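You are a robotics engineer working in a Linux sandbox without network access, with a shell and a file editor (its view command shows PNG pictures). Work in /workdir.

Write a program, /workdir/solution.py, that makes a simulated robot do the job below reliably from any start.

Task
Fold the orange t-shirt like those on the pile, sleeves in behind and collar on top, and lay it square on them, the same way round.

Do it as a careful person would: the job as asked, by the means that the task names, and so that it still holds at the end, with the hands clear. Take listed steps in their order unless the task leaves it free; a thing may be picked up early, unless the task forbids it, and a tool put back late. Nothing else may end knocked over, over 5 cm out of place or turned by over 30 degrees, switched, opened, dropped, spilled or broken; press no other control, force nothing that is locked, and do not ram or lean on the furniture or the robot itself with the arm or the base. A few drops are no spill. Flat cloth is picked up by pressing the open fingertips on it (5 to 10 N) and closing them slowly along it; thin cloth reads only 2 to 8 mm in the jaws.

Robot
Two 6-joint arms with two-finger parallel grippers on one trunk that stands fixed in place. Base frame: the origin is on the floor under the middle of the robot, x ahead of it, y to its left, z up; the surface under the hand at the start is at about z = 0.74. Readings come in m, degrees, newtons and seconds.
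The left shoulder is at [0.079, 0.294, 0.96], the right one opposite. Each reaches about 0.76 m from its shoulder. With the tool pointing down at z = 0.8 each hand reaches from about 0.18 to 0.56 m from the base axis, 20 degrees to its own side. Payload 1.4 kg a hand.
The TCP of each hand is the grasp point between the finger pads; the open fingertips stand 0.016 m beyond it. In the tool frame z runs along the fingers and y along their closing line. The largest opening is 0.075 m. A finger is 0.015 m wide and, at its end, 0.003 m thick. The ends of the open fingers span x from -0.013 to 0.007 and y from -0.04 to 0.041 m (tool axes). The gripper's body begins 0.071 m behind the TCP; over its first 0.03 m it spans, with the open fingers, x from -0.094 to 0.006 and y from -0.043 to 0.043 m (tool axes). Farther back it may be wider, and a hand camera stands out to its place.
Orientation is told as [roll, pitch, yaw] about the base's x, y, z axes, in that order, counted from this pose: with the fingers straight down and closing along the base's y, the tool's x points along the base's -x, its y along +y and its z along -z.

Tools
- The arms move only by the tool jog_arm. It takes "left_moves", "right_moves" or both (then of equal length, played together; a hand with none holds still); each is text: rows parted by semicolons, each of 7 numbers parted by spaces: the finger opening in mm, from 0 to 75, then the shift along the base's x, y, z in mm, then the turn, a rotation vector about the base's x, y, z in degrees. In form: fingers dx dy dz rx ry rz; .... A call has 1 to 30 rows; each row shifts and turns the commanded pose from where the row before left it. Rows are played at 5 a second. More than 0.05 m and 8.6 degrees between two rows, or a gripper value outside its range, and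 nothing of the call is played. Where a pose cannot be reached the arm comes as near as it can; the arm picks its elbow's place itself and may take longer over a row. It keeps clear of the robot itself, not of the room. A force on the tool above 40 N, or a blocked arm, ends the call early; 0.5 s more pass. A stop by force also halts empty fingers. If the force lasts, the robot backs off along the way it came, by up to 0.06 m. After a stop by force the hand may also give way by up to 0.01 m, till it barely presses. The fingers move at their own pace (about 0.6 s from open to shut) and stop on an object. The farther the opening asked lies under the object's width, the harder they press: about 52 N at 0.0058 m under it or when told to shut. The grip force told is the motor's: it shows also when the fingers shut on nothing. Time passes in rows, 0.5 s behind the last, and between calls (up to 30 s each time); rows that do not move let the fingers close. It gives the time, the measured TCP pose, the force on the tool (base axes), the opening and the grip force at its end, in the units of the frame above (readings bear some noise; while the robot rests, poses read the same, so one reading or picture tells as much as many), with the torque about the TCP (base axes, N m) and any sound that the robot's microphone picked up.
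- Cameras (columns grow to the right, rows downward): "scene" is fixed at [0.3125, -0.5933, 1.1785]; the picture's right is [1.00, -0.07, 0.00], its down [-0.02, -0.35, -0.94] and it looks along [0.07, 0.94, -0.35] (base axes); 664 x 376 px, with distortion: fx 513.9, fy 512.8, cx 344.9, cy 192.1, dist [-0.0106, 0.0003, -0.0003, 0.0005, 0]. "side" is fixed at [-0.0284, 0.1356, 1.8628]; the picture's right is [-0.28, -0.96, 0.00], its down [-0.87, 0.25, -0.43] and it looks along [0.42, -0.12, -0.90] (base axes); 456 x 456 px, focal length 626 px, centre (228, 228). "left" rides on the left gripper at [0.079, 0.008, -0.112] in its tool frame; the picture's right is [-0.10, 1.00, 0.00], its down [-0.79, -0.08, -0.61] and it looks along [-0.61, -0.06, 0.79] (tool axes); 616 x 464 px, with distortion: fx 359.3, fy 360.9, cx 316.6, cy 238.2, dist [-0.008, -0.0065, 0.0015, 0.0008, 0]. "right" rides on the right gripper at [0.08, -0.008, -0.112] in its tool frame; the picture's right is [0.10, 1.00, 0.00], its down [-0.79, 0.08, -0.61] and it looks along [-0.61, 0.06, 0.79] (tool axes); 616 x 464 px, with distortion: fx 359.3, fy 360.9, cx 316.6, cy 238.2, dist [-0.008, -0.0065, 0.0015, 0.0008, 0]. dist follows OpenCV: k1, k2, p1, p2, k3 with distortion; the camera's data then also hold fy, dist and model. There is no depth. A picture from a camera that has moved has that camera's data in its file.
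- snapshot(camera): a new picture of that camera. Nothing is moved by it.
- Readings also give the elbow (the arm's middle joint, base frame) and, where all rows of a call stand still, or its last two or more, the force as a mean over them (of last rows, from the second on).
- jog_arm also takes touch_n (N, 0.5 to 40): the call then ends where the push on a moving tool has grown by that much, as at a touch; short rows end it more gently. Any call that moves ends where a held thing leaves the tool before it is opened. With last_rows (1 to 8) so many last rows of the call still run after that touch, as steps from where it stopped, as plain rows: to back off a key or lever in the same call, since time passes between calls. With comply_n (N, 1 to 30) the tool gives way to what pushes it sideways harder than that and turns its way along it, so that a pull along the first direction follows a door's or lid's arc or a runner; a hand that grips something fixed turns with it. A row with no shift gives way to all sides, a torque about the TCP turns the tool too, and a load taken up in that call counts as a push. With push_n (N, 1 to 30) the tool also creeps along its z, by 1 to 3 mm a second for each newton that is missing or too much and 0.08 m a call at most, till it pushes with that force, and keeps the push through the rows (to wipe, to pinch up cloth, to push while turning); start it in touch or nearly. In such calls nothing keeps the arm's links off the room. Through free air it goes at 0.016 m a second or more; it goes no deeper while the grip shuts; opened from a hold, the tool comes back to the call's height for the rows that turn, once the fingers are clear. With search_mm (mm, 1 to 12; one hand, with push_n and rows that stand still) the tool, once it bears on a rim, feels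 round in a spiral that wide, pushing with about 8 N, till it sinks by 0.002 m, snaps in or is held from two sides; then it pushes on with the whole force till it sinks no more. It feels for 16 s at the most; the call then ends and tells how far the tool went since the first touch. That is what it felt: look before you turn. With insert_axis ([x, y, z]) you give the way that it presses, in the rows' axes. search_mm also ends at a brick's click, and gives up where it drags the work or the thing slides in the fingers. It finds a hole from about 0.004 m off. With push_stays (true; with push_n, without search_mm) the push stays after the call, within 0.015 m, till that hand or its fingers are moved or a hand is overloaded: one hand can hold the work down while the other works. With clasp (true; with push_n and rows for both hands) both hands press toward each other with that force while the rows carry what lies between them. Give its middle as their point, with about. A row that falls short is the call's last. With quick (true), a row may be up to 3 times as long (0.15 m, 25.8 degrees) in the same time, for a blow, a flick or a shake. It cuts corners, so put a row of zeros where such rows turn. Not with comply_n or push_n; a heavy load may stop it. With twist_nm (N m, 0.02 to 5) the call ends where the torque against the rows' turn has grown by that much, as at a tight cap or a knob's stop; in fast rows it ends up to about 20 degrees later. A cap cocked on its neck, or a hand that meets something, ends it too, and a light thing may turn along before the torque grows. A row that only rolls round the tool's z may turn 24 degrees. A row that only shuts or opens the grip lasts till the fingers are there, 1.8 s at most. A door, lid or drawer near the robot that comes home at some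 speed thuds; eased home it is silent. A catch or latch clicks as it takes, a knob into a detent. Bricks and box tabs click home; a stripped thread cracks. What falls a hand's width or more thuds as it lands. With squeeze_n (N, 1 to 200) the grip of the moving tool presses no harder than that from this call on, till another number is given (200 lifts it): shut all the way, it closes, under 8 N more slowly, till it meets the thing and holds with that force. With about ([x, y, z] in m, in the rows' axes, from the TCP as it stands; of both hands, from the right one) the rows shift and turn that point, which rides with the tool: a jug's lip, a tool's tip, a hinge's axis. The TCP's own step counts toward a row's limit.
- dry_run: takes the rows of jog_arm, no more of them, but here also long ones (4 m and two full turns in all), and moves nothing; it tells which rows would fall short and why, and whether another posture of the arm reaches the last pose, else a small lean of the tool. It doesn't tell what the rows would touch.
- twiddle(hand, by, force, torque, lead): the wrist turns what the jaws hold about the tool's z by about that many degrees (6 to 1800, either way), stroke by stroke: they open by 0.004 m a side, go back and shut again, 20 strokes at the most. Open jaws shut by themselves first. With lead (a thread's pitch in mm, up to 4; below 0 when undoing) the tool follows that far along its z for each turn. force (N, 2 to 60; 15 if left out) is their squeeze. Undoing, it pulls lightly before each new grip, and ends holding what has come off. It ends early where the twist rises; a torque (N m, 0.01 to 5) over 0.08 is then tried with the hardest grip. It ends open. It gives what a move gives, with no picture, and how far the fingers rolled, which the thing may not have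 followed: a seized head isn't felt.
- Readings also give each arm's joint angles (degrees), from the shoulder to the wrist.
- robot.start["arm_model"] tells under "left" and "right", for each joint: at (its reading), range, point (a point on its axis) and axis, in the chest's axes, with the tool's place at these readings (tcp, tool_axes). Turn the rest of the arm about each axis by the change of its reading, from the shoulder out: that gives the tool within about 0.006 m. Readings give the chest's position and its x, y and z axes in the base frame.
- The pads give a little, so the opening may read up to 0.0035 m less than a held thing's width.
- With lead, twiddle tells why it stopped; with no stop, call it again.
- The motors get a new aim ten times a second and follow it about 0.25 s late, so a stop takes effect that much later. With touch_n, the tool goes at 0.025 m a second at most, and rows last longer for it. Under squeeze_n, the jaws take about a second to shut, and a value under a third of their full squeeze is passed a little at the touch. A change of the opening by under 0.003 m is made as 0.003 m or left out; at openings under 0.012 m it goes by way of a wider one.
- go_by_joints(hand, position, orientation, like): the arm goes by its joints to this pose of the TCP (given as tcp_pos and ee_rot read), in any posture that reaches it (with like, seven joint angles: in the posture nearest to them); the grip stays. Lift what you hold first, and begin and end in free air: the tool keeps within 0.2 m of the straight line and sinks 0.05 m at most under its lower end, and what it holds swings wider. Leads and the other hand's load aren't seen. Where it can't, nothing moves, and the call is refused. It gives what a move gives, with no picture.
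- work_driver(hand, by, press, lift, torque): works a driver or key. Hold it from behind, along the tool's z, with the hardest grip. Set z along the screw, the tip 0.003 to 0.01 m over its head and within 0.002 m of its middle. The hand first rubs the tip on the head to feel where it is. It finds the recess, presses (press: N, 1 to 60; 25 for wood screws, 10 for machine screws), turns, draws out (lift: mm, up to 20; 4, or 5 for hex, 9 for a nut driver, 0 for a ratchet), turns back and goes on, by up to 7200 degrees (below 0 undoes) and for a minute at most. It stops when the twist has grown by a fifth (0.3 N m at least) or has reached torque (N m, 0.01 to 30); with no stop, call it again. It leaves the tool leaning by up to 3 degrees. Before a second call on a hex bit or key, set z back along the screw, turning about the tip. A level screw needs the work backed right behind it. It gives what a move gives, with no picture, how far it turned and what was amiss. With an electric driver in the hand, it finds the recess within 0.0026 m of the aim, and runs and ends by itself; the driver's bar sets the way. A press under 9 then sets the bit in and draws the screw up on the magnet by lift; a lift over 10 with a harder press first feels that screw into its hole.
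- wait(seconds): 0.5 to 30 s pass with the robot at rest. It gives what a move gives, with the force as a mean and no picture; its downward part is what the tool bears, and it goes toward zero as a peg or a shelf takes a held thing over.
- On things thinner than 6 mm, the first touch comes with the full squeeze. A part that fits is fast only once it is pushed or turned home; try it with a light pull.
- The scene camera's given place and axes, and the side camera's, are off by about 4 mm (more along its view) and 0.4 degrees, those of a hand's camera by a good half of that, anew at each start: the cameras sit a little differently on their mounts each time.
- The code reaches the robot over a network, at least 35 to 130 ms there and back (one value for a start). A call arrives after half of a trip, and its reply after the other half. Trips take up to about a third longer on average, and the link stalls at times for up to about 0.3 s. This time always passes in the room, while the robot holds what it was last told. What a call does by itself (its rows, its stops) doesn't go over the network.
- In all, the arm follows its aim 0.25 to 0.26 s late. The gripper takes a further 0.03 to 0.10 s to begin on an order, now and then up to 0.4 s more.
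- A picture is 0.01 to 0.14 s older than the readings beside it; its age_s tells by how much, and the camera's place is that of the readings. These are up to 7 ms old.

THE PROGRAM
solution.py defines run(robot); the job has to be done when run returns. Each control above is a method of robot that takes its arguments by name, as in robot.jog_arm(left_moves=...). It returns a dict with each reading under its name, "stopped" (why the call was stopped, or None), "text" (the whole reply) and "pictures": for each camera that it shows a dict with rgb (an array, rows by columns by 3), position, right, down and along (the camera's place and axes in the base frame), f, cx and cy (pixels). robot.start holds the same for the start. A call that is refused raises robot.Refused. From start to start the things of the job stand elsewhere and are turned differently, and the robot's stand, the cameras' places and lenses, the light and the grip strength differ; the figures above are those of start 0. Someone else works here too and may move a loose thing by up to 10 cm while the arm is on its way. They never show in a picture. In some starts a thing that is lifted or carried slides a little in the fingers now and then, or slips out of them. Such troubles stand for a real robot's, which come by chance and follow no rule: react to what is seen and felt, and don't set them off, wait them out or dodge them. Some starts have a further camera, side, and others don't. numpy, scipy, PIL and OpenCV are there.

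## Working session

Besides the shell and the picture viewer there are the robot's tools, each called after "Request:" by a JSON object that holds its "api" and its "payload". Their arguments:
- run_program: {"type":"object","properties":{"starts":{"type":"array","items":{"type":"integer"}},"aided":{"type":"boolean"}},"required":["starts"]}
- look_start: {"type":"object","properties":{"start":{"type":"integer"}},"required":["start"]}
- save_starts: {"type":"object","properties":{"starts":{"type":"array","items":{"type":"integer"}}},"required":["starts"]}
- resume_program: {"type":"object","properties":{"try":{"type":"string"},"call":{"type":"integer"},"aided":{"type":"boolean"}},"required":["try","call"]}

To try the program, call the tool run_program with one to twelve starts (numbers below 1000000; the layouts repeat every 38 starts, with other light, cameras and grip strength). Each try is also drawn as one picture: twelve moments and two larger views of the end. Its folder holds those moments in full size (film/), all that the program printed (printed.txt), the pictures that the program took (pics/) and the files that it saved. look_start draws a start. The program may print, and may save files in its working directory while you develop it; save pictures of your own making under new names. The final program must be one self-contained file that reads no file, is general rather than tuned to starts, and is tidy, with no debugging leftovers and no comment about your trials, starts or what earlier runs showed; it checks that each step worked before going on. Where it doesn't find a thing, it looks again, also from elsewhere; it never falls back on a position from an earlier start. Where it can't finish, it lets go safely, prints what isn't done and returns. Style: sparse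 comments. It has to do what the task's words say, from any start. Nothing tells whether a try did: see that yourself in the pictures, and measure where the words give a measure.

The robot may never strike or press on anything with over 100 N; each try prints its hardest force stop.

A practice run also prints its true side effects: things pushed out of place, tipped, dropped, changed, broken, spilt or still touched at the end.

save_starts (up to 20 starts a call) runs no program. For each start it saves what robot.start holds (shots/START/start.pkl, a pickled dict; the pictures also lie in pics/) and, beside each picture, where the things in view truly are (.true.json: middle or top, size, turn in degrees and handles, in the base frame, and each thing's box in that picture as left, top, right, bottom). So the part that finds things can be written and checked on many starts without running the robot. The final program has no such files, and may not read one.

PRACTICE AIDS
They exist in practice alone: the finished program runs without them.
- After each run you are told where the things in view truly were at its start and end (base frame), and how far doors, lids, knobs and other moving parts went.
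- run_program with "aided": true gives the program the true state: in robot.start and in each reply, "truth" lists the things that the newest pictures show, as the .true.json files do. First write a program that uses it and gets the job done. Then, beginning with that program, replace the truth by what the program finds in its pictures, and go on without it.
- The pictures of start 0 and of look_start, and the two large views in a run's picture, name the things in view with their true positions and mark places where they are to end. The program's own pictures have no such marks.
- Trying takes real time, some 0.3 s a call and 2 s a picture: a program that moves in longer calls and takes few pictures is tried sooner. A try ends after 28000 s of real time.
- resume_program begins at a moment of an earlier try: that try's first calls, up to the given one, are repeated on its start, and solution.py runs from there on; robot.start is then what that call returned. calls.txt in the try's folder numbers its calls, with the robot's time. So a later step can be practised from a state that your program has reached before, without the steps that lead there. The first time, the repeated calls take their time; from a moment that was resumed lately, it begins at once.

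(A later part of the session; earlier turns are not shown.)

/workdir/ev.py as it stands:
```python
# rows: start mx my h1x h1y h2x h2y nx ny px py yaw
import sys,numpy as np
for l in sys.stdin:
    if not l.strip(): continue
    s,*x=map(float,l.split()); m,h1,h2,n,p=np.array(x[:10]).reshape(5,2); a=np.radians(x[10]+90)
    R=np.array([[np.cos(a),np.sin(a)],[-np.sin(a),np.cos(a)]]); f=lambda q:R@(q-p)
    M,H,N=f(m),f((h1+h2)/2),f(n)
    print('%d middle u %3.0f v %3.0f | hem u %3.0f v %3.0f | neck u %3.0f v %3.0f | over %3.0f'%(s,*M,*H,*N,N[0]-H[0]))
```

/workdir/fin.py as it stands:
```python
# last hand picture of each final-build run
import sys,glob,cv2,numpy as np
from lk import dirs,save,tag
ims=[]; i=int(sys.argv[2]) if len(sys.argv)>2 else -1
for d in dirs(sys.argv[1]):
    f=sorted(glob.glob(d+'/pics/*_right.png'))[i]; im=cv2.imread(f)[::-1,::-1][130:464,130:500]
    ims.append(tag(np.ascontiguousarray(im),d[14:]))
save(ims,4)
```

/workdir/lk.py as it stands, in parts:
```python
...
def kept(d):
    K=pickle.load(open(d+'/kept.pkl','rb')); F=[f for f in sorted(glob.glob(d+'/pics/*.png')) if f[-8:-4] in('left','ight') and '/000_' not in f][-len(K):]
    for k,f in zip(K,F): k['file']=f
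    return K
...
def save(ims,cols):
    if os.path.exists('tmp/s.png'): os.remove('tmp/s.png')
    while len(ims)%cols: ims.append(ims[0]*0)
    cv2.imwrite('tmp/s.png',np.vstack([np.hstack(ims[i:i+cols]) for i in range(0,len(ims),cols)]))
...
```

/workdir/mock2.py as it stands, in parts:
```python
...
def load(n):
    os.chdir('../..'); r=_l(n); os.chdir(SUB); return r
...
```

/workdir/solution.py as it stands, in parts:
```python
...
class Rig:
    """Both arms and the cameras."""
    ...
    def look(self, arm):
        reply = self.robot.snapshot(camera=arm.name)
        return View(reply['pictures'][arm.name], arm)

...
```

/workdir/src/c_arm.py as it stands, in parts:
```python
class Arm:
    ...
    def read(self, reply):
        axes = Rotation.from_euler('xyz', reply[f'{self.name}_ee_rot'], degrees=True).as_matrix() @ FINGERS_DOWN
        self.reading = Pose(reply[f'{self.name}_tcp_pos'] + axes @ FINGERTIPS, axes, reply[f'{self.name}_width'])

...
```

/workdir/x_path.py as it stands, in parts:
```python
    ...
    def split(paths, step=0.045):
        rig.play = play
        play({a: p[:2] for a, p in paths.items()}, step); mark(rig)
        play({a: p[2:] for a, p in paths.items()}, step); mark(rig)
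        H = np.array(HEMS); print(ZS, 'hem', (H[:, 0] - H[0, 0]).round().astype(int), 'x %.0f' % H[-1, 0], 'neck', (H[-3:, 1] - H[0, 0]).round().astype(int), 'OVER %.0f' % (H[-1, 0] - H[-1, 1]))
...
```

```bash
cd /workdir && for d in runs/097_*; do echo "$d: $(cat $d/printed.txt)"; done; python3 fin.py 097; python3 ev.py <<E
28500 419 -391 509 -430 489 -450 518 -431 421 -394 -118
28502 466 -491 563 -489 557 -520 568 -505 472 -493 -95
28503 398 -507 483 -496 483 -528 510 -501 405 -506 -88
28504 446 -441 534 -428 529 -465 558 -434 456 -438 -90
28505 461 -457 560 -427 558 -478 567 -457 472 -453 -89
28506 495 -567 597 -601 580 -631 581 -629 511 -570 -114
28507 498 -564 568 -532 577 -564 612 -529 501 -570 -75
28508 475 -451 561 -484 539 -513 574 -500 481 -456 -118
28509 411 -484 493 -443 505 -474 516 -454 422 -480 -71
28510 493 -503 576 -457 581 -473 585 -456 493 -498 -66
28511 474 -378 559 -392 541 -407 585 -409 478 -382 -111
28512 483 -501 580 -488 580 -514 587 -491 492 -496 -88
E
```

```text
runs/097_start28500: 
runs/097_start28502: 
runs/097_start28503: 
runs/097_start28504: 
runs/097_start28505: 
runs/097_start28506: 
runs/097_start28507: 
runs/097_start28508: 
runs/097_start28509: 
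runs/097_start28510: 
runs/097_start28511: 
runs/097_start28512: 
28500 middle u  -3 v   2 | hem u  90 v  -4 | neck u 103 v  13 | over  13
28502 middle u  -6 v   1 | hem u  89 v  -4 | neck u  97 v  -4 | over   8
28503 middle u  -7 v  -1 | hem u  78 v  -9 | neck u 105 v   1 | over  27
28504 middle u -10 v  -3 | hem u  76 v  -8 | neck u 102 v   4 | over  26
28505 middle u -11 v  -4 | hem u  87 v  -1 | neck u  95 v  -6 | over   8
28506 middle u -16 v  -4 | hem u  90 v -11 | neck u  88 v -25 | over  -2
28507 middle u  -1 v   7 | hem u  75 v   3 | neck u 118 v  11 | over  43
28508 middle u  -8 v   2 | hem u  81 v  -5 | neck u 103 v   5 | over  22
28509 middle u -12 v  -0 | hem u  80 v  -5 | neck u  97 v  -6 | over  18
28510 middle u  -2 v  -5 | hem u  92 v  -5 | neck u 101 v   1 | over  10
28511 middle u  -5 v   2 | hem u  73 v   9 | neck u 110 v  13 | over  36
28512 middle u  -9 v  -5 | hem u  88 v  -8 | neck u  95 v   2 | over   7
```

View /workdir/tmp/s.png

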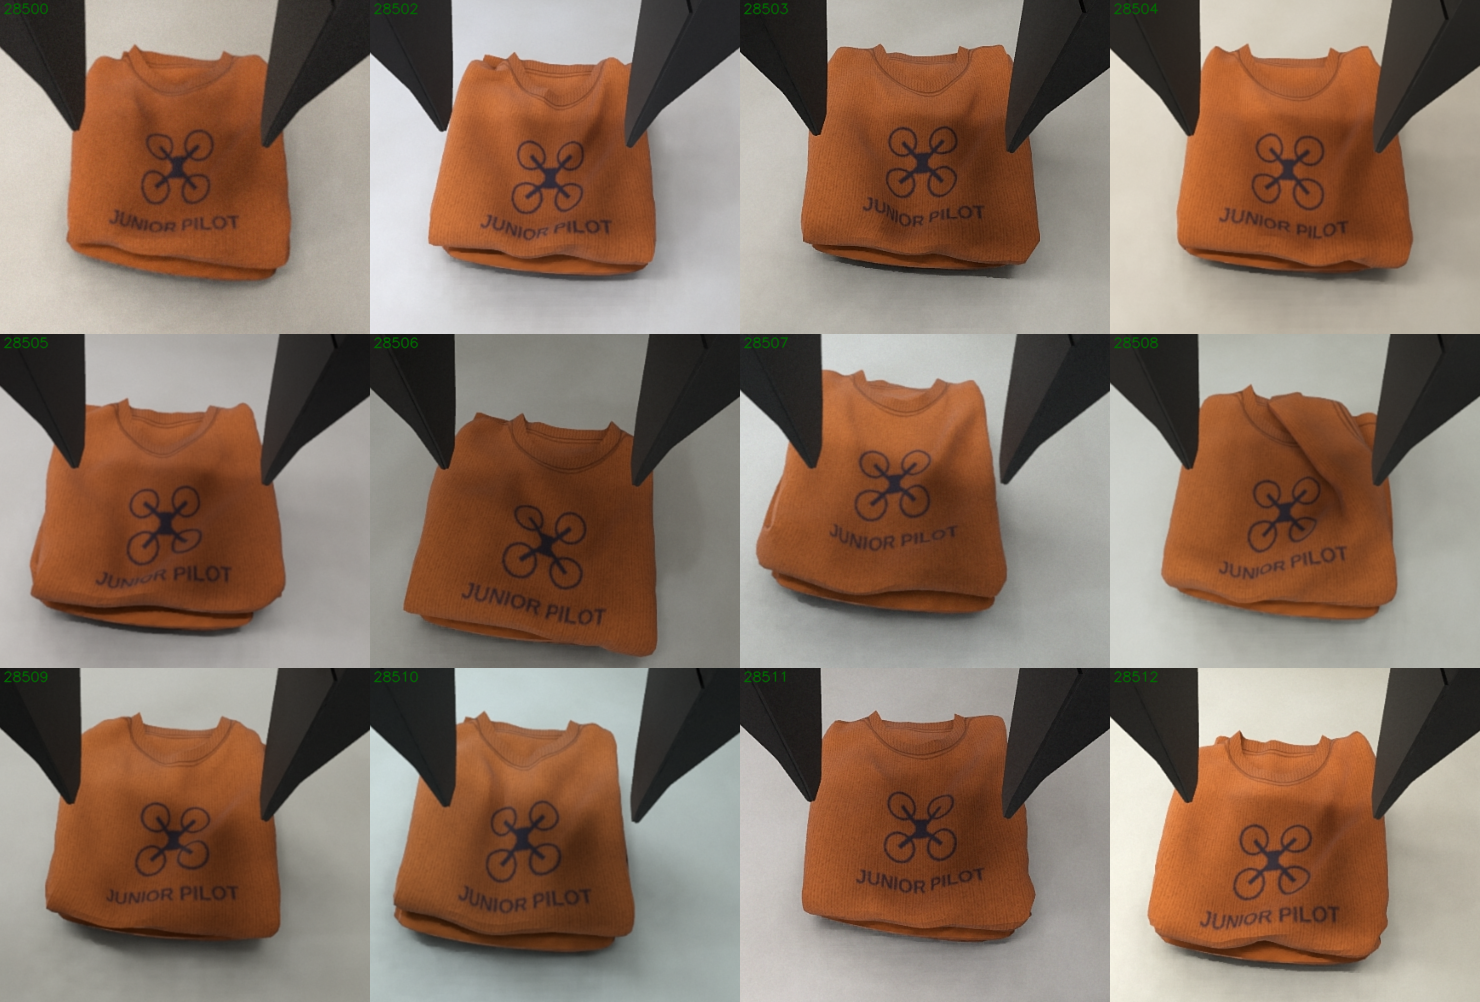

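```bash
cd /workdir && ls runs/097_start28508/pics/*.png | tail -18 | xargs -n1 basename | tr '\n' ' '; python3 -c "
from PIL import Image
import glob
fs=sorted(glob.glob('runs/097_start28508/pics/*.png'))[-16:]
im=Image.new('RGB',(4*462,4*348))
from PIL import ImageDraw
for i,f in enumerate(fs):
    p=Image.open(f).resize((462,348)); ImageDraw.Draw(p).text((5,5),f.split('/')[-1],fill=(0,255,0))
    im.paste(p,((i%4)*462,(i//4)*348))
im.save('tmp/s.png')"; tail -45 runs/097_start28508/calls.txt | cut -c1-100
```

```text
087_left.png 098_right.png 099_left.png 102_right.png 103_left.png 106_right.png 115_left.png 126_right.png 127_left.png 131_right.png 132_left.png 145_right.png 146_left.png 150_right.png 152_right.png 154_right.png 170_right.png 182_right.png 109 172.4 s snapshot
110 175.2 s jog_arm
111 177.5 s jog_arm
112 178.8 s jog_arm
113 181.6 s jog_arm
114 185.7 s jog_arm
115 186.9 s jog_arm
116 187.8 s jog_arm
117 188.7 s jog_arm
118 190.6 s jog_arm
119 194.1 s jog_arm
120 194.2 s snapshot
121 194.4 s snapshot
122 197.1 s jog_arm
123 201.2 s jog_arm
124 201.3 s snapshot
125 203.4 s jog_arm
126 203.5 s snapshot
127 207.3 s jog_arm
128 207.5 s snapshot
129 208.6 s jog_arm
130 209.4 s jog_arm
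131 210.3 s jog_arm
132 211.2 s jog_arm
133 214.3 s jog_arm
134 216.9 s jog_arm
135 217.9 s jog_arm
136 225.0 s jog_arm
137 231.6 s jog_arm
138 233.1 s jog_arm
139 234.0 s jog_arm
140 236.6 s jog_arm
141 239.4 s jog_arm
142 239.5 s snapshot
143 242.7 s jog_arm
144 243.8 s jog_arm
145 246.8 s jog_arm
146 249.9 s jog_arm
147 250.7 s jog_arm
148 255.0 s jog_arm
149 255.9 s jog_arm
150 263.1 s jog_arm
151 266.7 s jog_arm
152 266.9 s snapshot
153 269.6 s jog_arm
```

View /workdir/tmp/s.png

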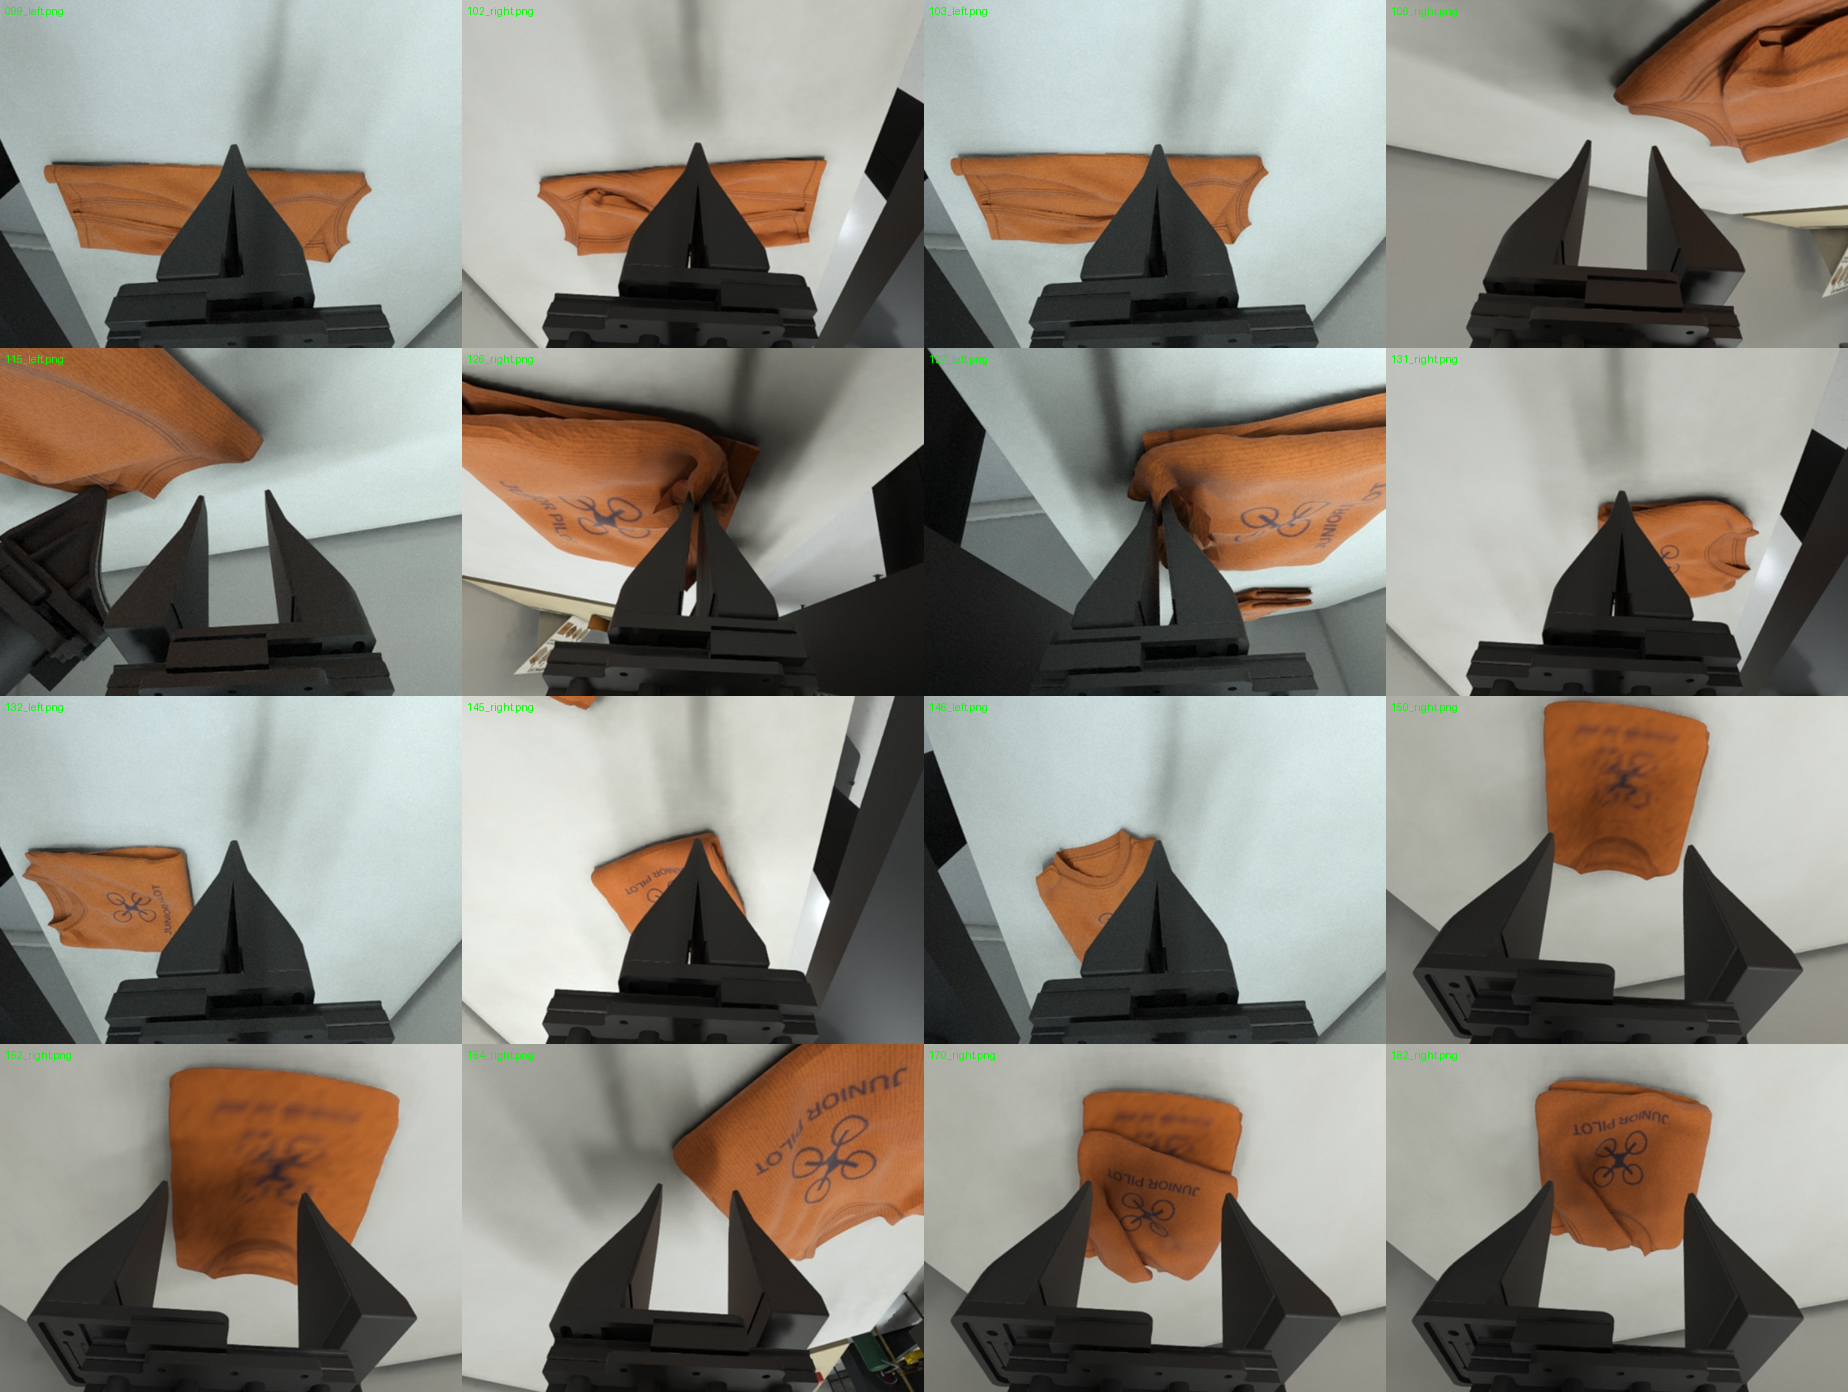

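```bash
cd /workdir && ls runs/092_start22814/pics/*.png | tail -8 | xargs -n1 basename | tr '\n' ' '; python3 -c "
from PIL import Image
import glob
a=Image.open('runs/097_start28508/pics/170_right.png').crop((170,40,470,340)).resize((750,750),Image.LANCZOS).rotate(180)
b=Image.open('runs/097_start28508/pics/182_right.png').crop((150,10,450,310)).resize((750,750),Image.LANCZOS).rotate(180)
fs=sorted(glob.glob('runs/092_start22814/pics/*.png'))[-4:]
im=Image.new('RGB',(1500,750+282))
im.paste(a,(0,0)); im.paste(b,(750,0))
for i,f in enumerate(fs): im.paste(Image.open(f).resize((375,282)).rotate(180),(i*375,750))
im.save('tmp/s.png')"; cat build.py; cat dev.py | head -150
```

```text
179_right.png 186_right.png 189_right.png 194_right.png 202_right.png 204_right.png 206_right.png 208_right.png import sys,glob,re
src=''.join(open(f).read() for f in sorted(glob.glob('src/*.py')))
a=dict(x.split('=',1) for x in sys.argv[1:] if '=' in x)
if 'final' in sys.argv:
    src=''.join(l for l in src.splitlines(True) if not l.rstrip().endswith('#dev')).rstrip()+'\n'
else:
    res=None
    if 'resume' in a:
        d,st=a['resume'].split(':'); res=[]
        for x in d.split(','):
          for r in sorted(glob.glob(f'runs/{x}' if '_' in x else f'runs/{x}_*')):
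            s=[s for s in map(eval,open(r+'/state.txt')) if s['stage']==int(st)][0]
            s['time']=float(open(r+'/calls.txt').read().splitlines()[s['call']-1].split()[1]); res.append(s); print(r[5:],s['call'],s['time'])
    src+=[l for l in open('base.py') if l.startswith('MODEL')][0]+f"\nRESUME={res}\nUNTIL={a.get('until',5)}\n"+open('dev.py').read()+a.get('extra','').replace(';;','\n')+'\n'+(open(a['file']).read() if 'file' in a else '')
open('solution.py','w').write(src); compile(src,'solution.py','exec')


import pickle, traceback
KEPT, LAST = [], {}
def fmt(x):
    if isinstance(x, Frame): return f'<{x.origin[0]:.3f} {x.origin[1]:.3f} {x.yaw:.1f}>'
    if isinstance(x, (list, tuple, np.ndarray)): return '[' + ' '.join(fmt(v) for v in x) + ']'
    if isinstance(x, (float, np.floating)): return f'{x:.3f}'
    return str(x)
def note(*a):
    with open('log.txt', 'a') as f: print('#', *map(fmt, a), file=f)
def trace(rig, paths, r):
    with open('log.txt', 'a') as f:
        import sys
        who = [sys._getframe(i).f_code.co_name for i in (2, 3)]
        for arm in paths:
            print(LAST['n'], r['time_s'], *who, arm.name[0], fmt(arm.aim.tip), 'err', ((arm.tip - arm.aim.tip) * 1000).round().astype(int), np.round(r[arm.name + '_ee_rot']).astype(int), 'F', np.round(r[arm.name + '_contact_force']).astype(int), 'w', arm.reading.opening, file=f)
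        bad = [k + str(v) for k, v in r.items() if 'out of reach' in k]
        if bad or r['stopped']: print('# STOP', bad, r['stopped'], file=f)
def keep(arm, r):
    KEPT.append(dict(n=LAST['n'], name=arm.name, tip=arm.tip, rtip=arm.reading.tip, axes=arm.reading.axes, skew=arm.skew, truth=r.get('truth')))
    for t in r.get('truth') or []:
        if 'own_corners' in t: LAST['shirt'] = t
    p = [t for t in r.get('truth') or [] if 'size' in t and 'own_corners' not in t]
    if p: LAST['pile'] = max(p, key=lambda t: t['centre'][2])
def peek(rig, arm): rig.look(arm)
def error(f, what):
    t = LAST.get('pile' if what == 'pile' else 'shirt')
    if not t: return ''
    if what == 'pile': T = Frame(np.array(t['centre']), t['yaw'] + 90)
    else:
        c = np.array(t['own_corners']); o = (c[0] + c[1]) / 2
        T = Frame(o, heading_of(t['neck'] - o)) if what == 'shirt' else Frame(np.array(t['centre']), heading_of(np.array(t['neck']) - t['centre']))
    return 'err ' + str(np.r_[T.local(f.origin) * 1000, wrapped(f.yaw - T.yaw)].round(1))
def stacked():
    s, p = LAST.get('shirt'), LAST.get('pile')
    if not s or not p: return ''
    f = Frame(np.array(p['centre']), p['yaw'] + 90); C = f.local(np.array(s['corners'])) * 1000
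    C = np.array([C[(C @ k).argmax()] for k in ([-1, -1], [-1, 1], [1, 1], [1, -1])])
    return 'TRUE c ' + fmt((f.local(np.array(s['centre'])) * 1000).astype(int)) + ' NR NL FL FR ' + fmt(C.astype(int)) + ' pile ' + fmt(f)
def staged(job, steps):
    if RESUME:
        for k, v in RESUME['job'].items():
            setattr(job, k, Frame(np.array(v[1]), v[2]) if isinstance(v, list) and v[0] == 'F' else Shape(np.array(v[1]), v[2]) if isinstance(v, list) else v)
        for arm, s in zip(job.rig.arms, RESUME['skew']): arm.skew, arm.doubt = np.array(s), 1.0
    def wrap(i, f):
        def g():
            f()
            st = {k: ['F', v.origin.round(4).tolist(), float(v.yaw)] if isinstance(v, Frame) else ['S', v.outline.round(4).tolist(), v.heights] if isinstance(v, Shape) else None if v is None else float(v) for k, v in vars(job).items() if k != 'rig'}
            with open('state.txt', 'a') as o: print(dict(stage=i + 1, call=LAST['n'], job=st, skew=[a.skew.round(2).tolist() for a in job.rig.arms]), file=o)
            note('STAGE', i + 1, 'call', LAST['n'], {k: v for k, v in LAST.get('shirt', {}).items() if k != 'name'})
        return g
    return [(wrap(i, f), n) for i, (f, n) in enumerate(steps)][RESUME['stage'] if RESUME else 0:UNTIL]
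def inspect(job):
    if UNTIL < 5 or not job.pile: return
    rig, p = job.rig, job.pile
    rig.overlook(p.at(-0.07, 0), p.yaw, 0.21)
    for s in (-1, 1):
        rig.travel({rig.right: rig.right.pose(p.at(-0.04, s * 0.11, 0.17), upright(np.clip(p.yaw - s * 65, rig.right.bearing(p.origin) - 75, rig.right.bearing(p.origin) + 75)), 0.075)}, 0.14); rig.look(rig.right)
    note('END', LAST.get('shirt'), LAST.get('pile'))
class Counted:
    def __init__(s, r):
        s.r, s.Refused, s.start = r, r.Refused, dict(r.start)
        s.start.setdefault('arm_model', MODEL); s.start.setdefault('pictures', {})
        if RESUME: s.start['pictures'] = dict(scene=0)
        LAST['n'] = RESUME['call'] if RESUME else 0
    def __getattr__(s, k):
        def call(**kw):
            LAST['n'] += 1; return getattr(s.r, k)(**kw)
        return call
main = run
def run(robot):
    global RESUME
    if RESUME: RESUME = min(RESUME, key=lambda s: abs(s['time'] - robot.start['time_s']))
    try: main(Counted(robot))
    except Exception as e:
        note(traceback.format_exc()); print('ERR', repr(e)[:200])
    pickle.dump(KEPT, open('kept.pkl', 'wb'))
```

View /workdir/tmp/s.png

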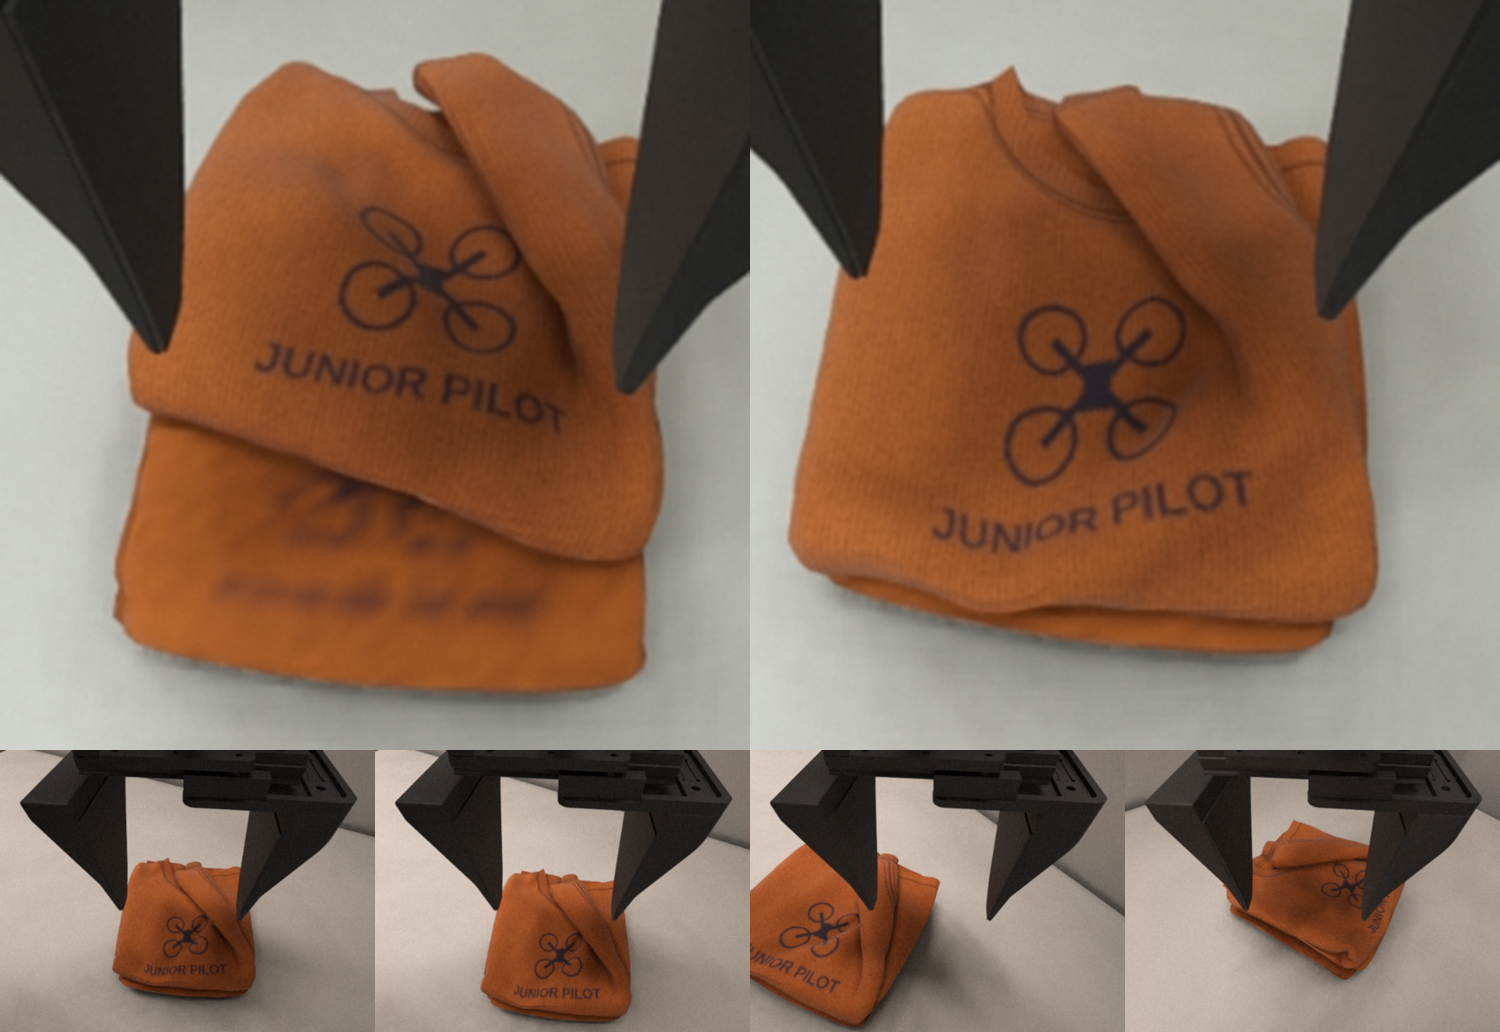

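```bash
cd /workdir; cat x_film.py; echo ------; cat x_path.py; echo -----; cat x_fail.py; echo ----; grep -n "#dev" src/e_job.py src/d_moves.py | cut -c1-200; diff <(sed -n '/^def course/,/^class Job/p' runs/092_start22814/solution.py) <(sed -n '/^def course/,/^class Job/p' final_095.py); grep -n "^TOW_HEIGHT" runs/092_start22814/solution.py; cat runs/092_start22814/state.txt | cut -c1-60
```

```text
_play = Rig.play
def play(self, paths, step=0.045):
    if len(paths) == 1 and self.right in paths and len(paths[self.right]) > 45:
        P = paths[self.right]
        eye = np.array([0.36, -0.02, 0.86])
        h = heading_of(P[36].tip - eye)
        for a, b in ((0, 22), (22, 27), (27, 31), (31, 35), (35, 39), (39, 43), (43, 60)):
            _play(self, {self.right: P[a:b]}, step)
            if not a: self.travel({self.left: self.left.pose(eye, pointed(upright(h), toward(h), 32), 0.075)})
            self.look(self.left)
        self.park(self.left)
        return True
    return _play(self, paths, step)
Rig.play = play
------
from scipy.interpolate import PchipInterpolator
_carry, _arc = carry, arc
def arc(start, end, rise, count):
    if count != 26 or not ZS: return _arc(start, end, rise, count)
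    f = PchipInterpolator([0, 0.25, 0.5, 0.62, 0.75, 0.88, 1], np.r_[0, ZS, 28] / 1000)
    return [(s, start + (end - start) * s + UP * f(s)) for s in shares(count)]
HEMS = []
def mark(rig):
    rig.look(rig.right); t = LAST['shirt']; HEMS.append((np.mean(t['own_corners'][:2], 0)[0] * 1000, t['neck'][0] * 1000))
def carry(rig, paths):
    if len(paths) < 2: return _carry(rig, paths)
    mark(rig)
    for a, b in ((0, 13), (13, 17), (17, 20), (20, 23)):
        rig.play({k: p[a:b] for k, p in paths.items()}); mark(rig)
    ok = _carry(rig, {a: p[23:] for a, p in paths.items()}); mark(rig)
    play = rig.play
    def split(paths, step=0.045):
        rig.play = play
        play({a: p[:2] for a, p in paths.items()}, step); mark(rig)
        play({a: p[2:] for a, p in paths.items()}, step); mark(rig)
        H = np.array(HEMS); print(ZS, 'hem', (H[:, 0] - H[0, 0]).round().astype(int), 'x %.0f' % H[-1, 0], 'neck', (H[-3:, 1] - H[0, 0]).round().astype(int), 'OVER %.0f' % (H[-1, 0] - H[-1, 1]))
    rig.play = split
    return ok
-----
_play = Rig.play
def play(self, paths, step=0.045):
    if len(paths) == 1 and self.right in paths and len(paths[self.right]) > 45:
        P = paths[self.right]
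        eye = np.array([0.36, -0.02, 0.86])
        h = heading_of(P[36].tip - eye)
        for a, b in ((0, 22), (22, 27), (27, 31), (31, 35), (35, 39), (39, 43), (43, 60)):
            _play(self, {self.right: P[a:b]}, step)
            if not a: self.travel({self.left: self.left.pose(eye, pointed(upright(h), toward(h), 32), 0.075)})
            self.look(self.left)
        self.park(self.left)
        return True
    return _play(self, paths, step)
Rig.play = play
def turn_packet(self):
    cloth = silhouette([self.rig.look(arm) for arm in self.rig.arms], Frame(np.array([0.377, -0.056, 0]), 0), 0.012, self.pile)
    self.packet, (self.packet_length, self.packet_width) = box(cloth, 110)
    note('packet', self.packet, self.packet_length, self.packet_width, [outermost(cloth, toward(self.packet.yaw + a)) for a in (135, -135)])
    return cloth
Job.turn_packet = turn_packet
_stack = Job.stack
def stack(self):
    _stack(self); self.rig.overlook(self.pile.at(-0.07, 0), self.pile.yaw, 0.21); note(stacked())
Job.stack = stack
----
src/e_job.py:42:                note('shirt', self.shirt, quality, [arm.skew for arm in self.rig.arms], error(self.shirt, 'shirt'))  #dev
src/e_job.py:56:                note('pile', pile, quality, error(pile, 'pile'))  #dev
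src/e_job.py:68:            note('close', pile, quality, error(pile, 'pile'))  #dev
src/e_job.py:93:        note('edge', self.table_edge, 'goal', goal)  #dev
src/e_job.py:129:            note('profile', arm.name, [v[abs(u - a) < 0.01].max(initial=0) for a in (0.02, 0.1, 0.2, 0.3, 0.38)], v.max(), u[v.argmax()])  #dev
src/e_job.py:151:        note('left half', shirt, quality, shirt.gap(self.shirt))  #dev
src/e_job.py:165:            note('strip', frame, size)  #dev
src/e_job.py:189:        note('held', strip, held)  #dev
src/e_job.py:199:            note('hem', hem)  #dev
src/e_job.py:217:            note('packet', self.packet, self.packet_length, self.packet_width, error(self.packet, 'packet'))  #dev
src/e_job.py:240:        note('goal', goal)  #dev
src/e_job.py:248:            note('SLIP')  #dev
src/e_job.py:257:        peek(rig, arm)  #dev
src/e_job.py:277:            note('print', clearness, middle, fold.yaw - self.pile.yaw, left + right)  #dev
src/e_job.py:304:    steps = staged(job, steps)  #dev
src/e_job.py:313:    inspect(job)  #dev
src/d_moves.py:30:            note('corner', arm.name, edge, seen)  #dev
src/d_moves.py:41:        peek(rig, arm)  #dev
src/d_moves.py:49:        note('MISS')  #dev
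src/d_moves.py:74:    note('SLIP')  #dev
src/d_moves.py:132:    note('spots', list(spots.values()))  #dev
src/d_moves.py:143:    note('hover', quality, seen.gap(shirt))  #dev
src/d_moves.py:169:    note('shove', goal - start, end - arm.tip)  #dev
src/d_moves.py:188:    note('pull', shift, spin, aside, pile.local(edge))  #dev
18c18
<         places = axle + ways * np.interp(run, stages, TRAIL - np.array([0, 0.025, 0.089, 0.085, 0.02, 0]))[:, None]
---
>         places = axle + ways * np.interp(run, stages, TRAIL - np.array([0, 0.025, 0.081, 0.077, 0.02, 0]))[:, None]
52:TOW_HEIGHT = 0.17
{'stage': 1, 'call': 20, 'job': {'shirt': ['F', [0.228, -0.0
{'stage': 2, 'call': 81, 'job': {'shirt': ['F', [0.226, -0.0
{'stage': 3, 'call': 125, 'job': {'shirt': ['F', [0.226, -0.
{'stage': 4, 'call': 157, 'job': {'shirt': ['F', [0.226, -0.
{'stage': 5, 'call': 170, 'job': {'shirt': ['F', [0.226, -0.
```

```bash
cd /workdir && cat > x_film2.py <<'E'
TOW_HEIGHT = 0.17
import inspect as _i
_play = Rig.play
def play(self, paths, step=0.045):
    if len(paths) == 1 and self.right in paths and len(paths[self.right]) > 45:
        P = paths[self.right]
        cuts = [0, 6, 11, 16, 21, 26, 30, 34, 37, 40, 43, 46, 60]
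        for a, b in zip(cuts, cuts[1:]):
            _play(self, {self.right: P[a:b]}, step)
            self.look(self.right)
        return True
    return _play(self, paths, step)
Rig.play = play
E
python3 build.py resume=092_start22814:3 until=4 file=x_film2.py && sed -i 's/\[0, 0.025, 0.081, 0.077, 0.02, 0\]/[0, 0.025, 0.089, 0.085, 0.02, 0]/' solution.py; grep -n "0.089" solution.py | head -3
```

```text
092_start22814 125 180.0
800:        places = axle + ways * np.interp(run, stages, TRAIL - np.array([0, 0.025, 0.089, 0.085, 0.02, 0]))[:, None]
```

Request:
{"api": "resume_program", "payload": {"try": "092_start22814", "call": 125, "aided": true}}

```text
start 22814: the program ran to its end; ended at 250 s after 57 calls; force stops 0; side effects: none; picture: runs/098_start22814/film.png
truly, at the start (base frame, m): orange t-shirt middle [0.456, -0.115, 0.742], its own corners (two of the hem, then the upper outer ends) [[0.226, -0.283, 0.742], [0.223, 0.05, 0.742], [0.569, 0.138, 0.743], [0.573, -0.366, 0.743]], the middle of its top edge [0.659, -0.114, 0.742], 100% lying open; folded orange t-shirt middle [0.435, -0.554, 0.771], turned -66.0 degrees; folded orange t-shirt middle [0.442, -0.547, 0.75], turned -69.0 degrees
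truly, at the end (base frame, m): orange t-shirt middle [0.48, -0.561, 0.79], its own corners (two of the hem, then the upper outer ends) [[0.571, -0.528, 0.774], [0.571, -0.557, 0.775], [0.49, -0.508, 0.792], [0.514, -0.59, 0.796]], the middle of its top edge [0.581, -0.538, 0.769], 27% lying open; folded orange t-shirt middle [0.435, -0.554, 0.771], turned -66.0 degrees; folded orange t-shirt middle [0.442, -0.547, 0.75], turned -69.0 degrees
```

```bash
cd /workdir; cat > strip.py <<'E'
import sys,glob
from PIL import Image, ImageDraw
run,n=sys.argv[1],int(sys.argv[2])
fs=sorted(glob.glob(f'runs/{run}/pics/*.png'))[-n:]
W,H=400,301; C=4
im=Image.new('RGB',(C*W,((len(fs)+C-1)//C)*H))
for i,f in enumerate(fs):
    p=Image.open(f).resize((W,H),Image.LANCZOS); ImageDraw.Draw(p).text((5,5),f.split('/')[-1],fill=(0,255,0))
    im.paste(p,((i%C)*W,(i//C)*H))
im.save('tmp/s.png')
E
python3 strip.py 098_start22814 16
```

```text
(no output)
```

View /workdir/tmp/s.png

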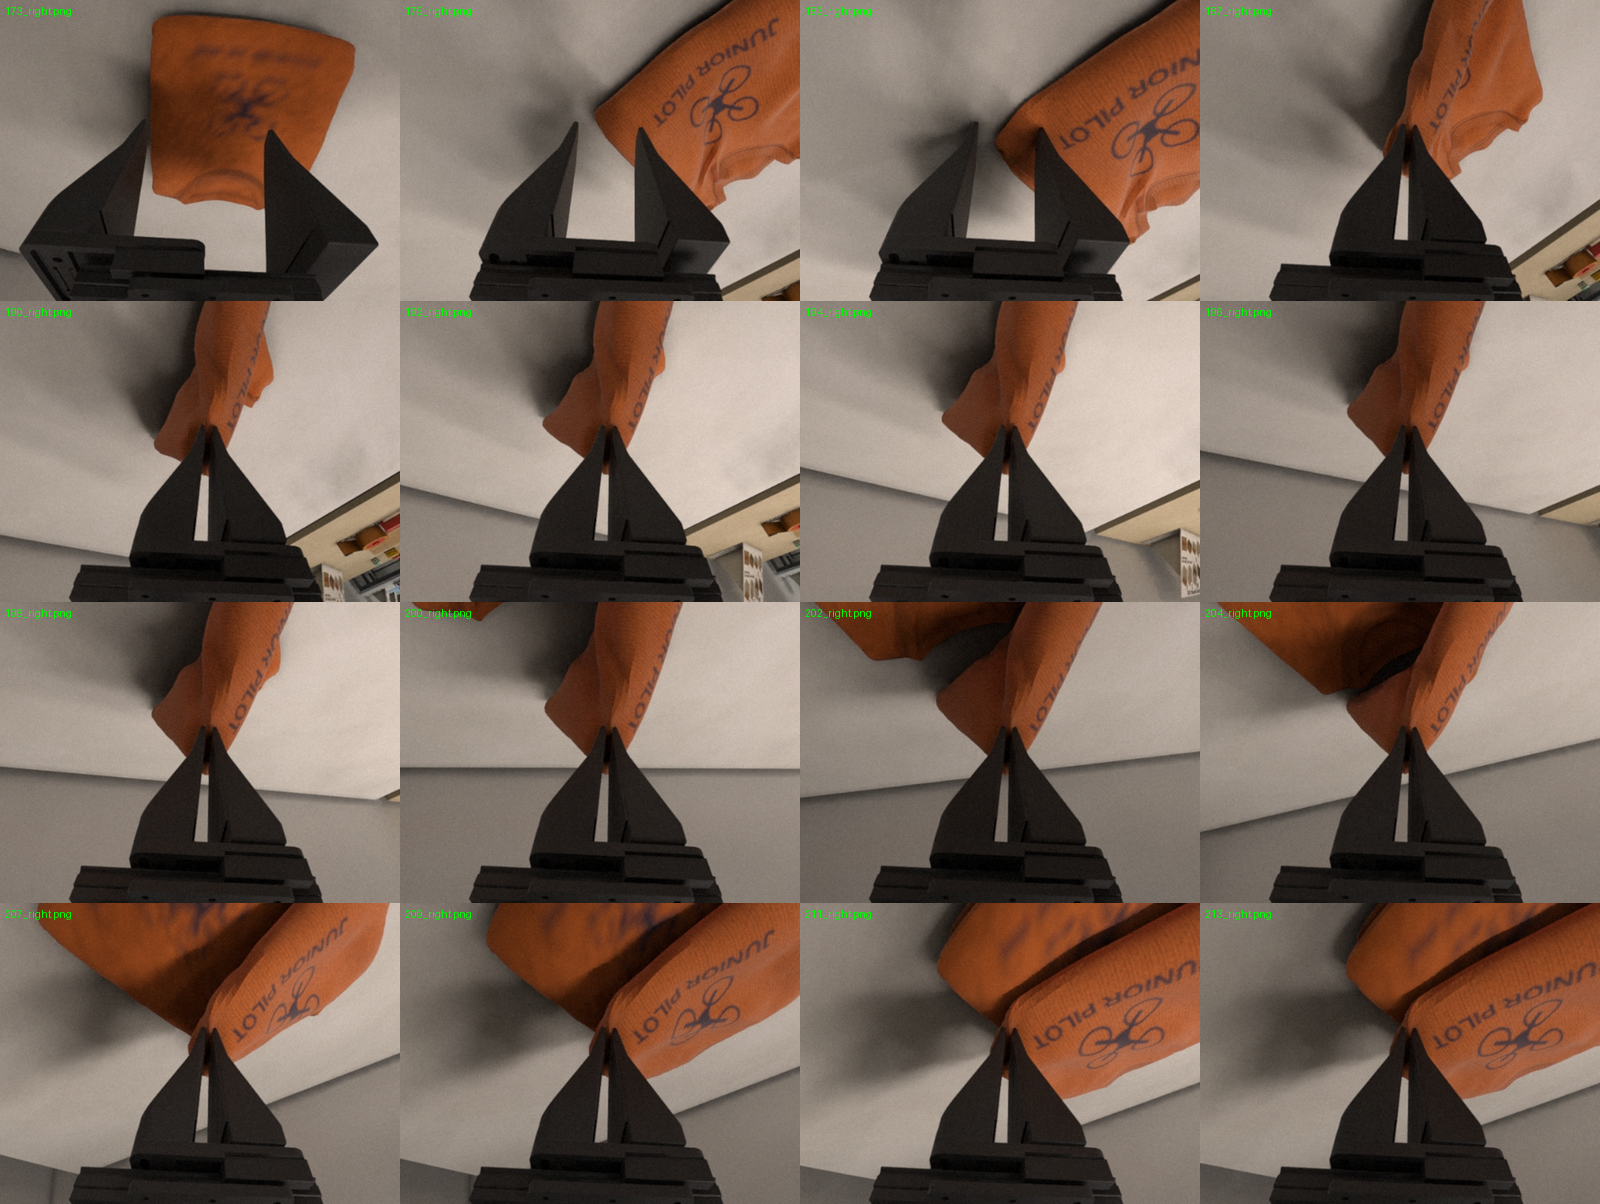

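```bash
cd /workdir && sed -n 222,300p src/e_job.py; cat > held.py <<'E'
import sys,glob,pickle,json,os
import numpy as np
from PIL import Image, ImageDraw
def heldpic(d):
    L=open(d+'/log.txt').read().splitlines()
    n=[int(l.split()[0]) for l in L if ' put_down tow ' in l]
    if not n: return None
    K=pickle.load(open(d+'/kept.pkl','rb'))
    fs=sorted(glob.glob(d+'/pics/*_right.png'))
    best=None
    Kr=[k for k in K if k['name']=='right']
    idx=[i for i,k in enumerate(Kr) if k['n']==n[0]-1]
    if not idx: return None
    return fs[len(fs)-len(Kr)+idx[0]],Kr[idx[0]]
if __name__=='__main__':
    ds=[d for r in sys.argv[1:] for d in sorted(glob.glob(f'runs/{r}*'))]
    W,H,C=400,301,4
    im=Image.new('RGB',(C*W,((len(ds)+C-1)//C)*H))
    for i,d in enumerate(ds):
        h=heldpic(d)
        if not h: continue
        p=Image.open(h[0]).resize((W,H),Image.LANCZOS); ImageDraw.Draw(p).text((5,5),d[5:],fill=(0,255,0))
        im.paste(p,((i%C)*W,(i//C)*H))
    im.save('tmp/s.png')
E
python3 held.py 092 096_start22808 096_start26613 096_start22807 096_start22814
```

```text
    def tow(self, cloth, pile):
        """Draw the packet onto the pile by a corner of its fold. False if that corner wasn't got hold of."""
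        rig, arm = self.rig, self.rig.right

        def take(corner, way):
            return pinch(rig, arm, corner, way, PACKET_GRIP, pile, upright(heading_of(way) + 90))

        def pose(tip, way):
            return arm.pose(tip, pointed(upright(heading_of(way) + 90), -way, 20), 0)

        way = toward(self.packet.yaw + heading_of(LEAD))
        held = take(outermost(cloth, way), way)
        if held is None:
            return False
        packet = Frame(self.packet.origin + held - self.packet.at(*LEAD), self.packet.yaw)
        # It lags behind the turn, and is laid down a little short, since it can only be pulled square.
        aside = np.clip(0.8 * (PILE_WIDTH - self.packet_width), -0.012, 0.012)
        goal = Frame(pile.at(0.028, aside), pile.yaw - 3.3)
        note('goal', goal)  #dev
        places, ways, drops = course(arm, packet, goal)
        path, done = list(map(pose, places, ways)), 1
        for _ in range(4):
            rig.play({arm: path[done:] + path[-1:]}, 0.02)
            done = progress(arm, path)
            if np.linalg.norm(drops[done] - drops[-1]) < 0.025:
                break
            note('SLIP')  #dev
            if not arm.holds():
                on_pile = outside(pile.local(drops[done:done + 1]), PILE.outline)[0] < 0.01
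                corner = raised(drops[done] + ways[done] * PACKET_GRIP.depth, PILE_TOP if on_pile else 0)
                if take(corner, ways[done]) is None:
                    raise Trouble('the folded shirt slipped from the hand')
        else:
            raise Trouble('the folded shirt could not be drawn onto the pile')
        rig.settle({arm: places[-1]}, 0.004)
        peek(rig, arm)  #dev
        put_down(rig, arm, upright(heading_of(ways[-1]) + 90), ways[-1])
        return True

    def stack(self):
        for _ in range(3):
            cloth = self.turn_packet()
            self.rig.make_room(self.rig.right)
            self.near_pile = self.sight_pile()
            if self.tow(cloth, self.near_pile):
                return
        raise Trouble('the folded shirt could not be got hold of')

    def top_shirt(self, least):
        """The frame of the shirt that lies on the pile, carried over to the pile as seen from close by."""
        for aside in (0, 0.05, -0.05):
            view = self.rig.overlook(self.pile.at(-0.095, aside), self.pile.yaw, 0.21)
            fold, clearness = view.fold_edge(self.pile)
            left, right = view.sides(fold)
            middle = self.pile.local(fold.at(HALF_LENGTH, (left - right) / 2))
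            note('print', clearness, middle, fold.yaw - self.pile.yaw, left + right)  #dev
            if clearness > least and abs(left + right - PILE_WIDTH) < 0.06:
                return Frame(self.near_pile.at(*middle), self.near_pile.yaw + fold.yaw - self.pile.yaw)
        raise Trouble('the shirt was not seen lying flat on the pile')

    def square(self):
        overhang = np.clip((self.packet_length - PILE_LENGTH) / 2, 0, 0.012)
        goal = Frame(self.near_pile.at(-0.009 - overhang, 0), self.near_pile.yaw)
        packet = self.top_shirt(CLEAR_SHADOW)
        for limits in ((0.009, 3.5), (0.018, 10), (0.022, 11)):
            if np.less(packet.gap(goal), limits).all():
                return
            if not draw_back(self.rig, self.rig.right, packet, goal, self.near_pile):
                break
            packet = self.top_shirt(CLEAR_OUTLINE)
        if not np.less(packet.gap(goal), (0.025, 12)).all():
            raise Trouble('the shirt does not lie square on the pile')
        if max(abs(self.packet_length - PILE_LENGTH), abs(self.packet_width - PILE_WIDTH)) > 0.025:
            raise Trouble('the folded shirt is not the size of those on the pile')


def run(robot):
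    rig = Rig(robot)
    job = Job(rig)
```

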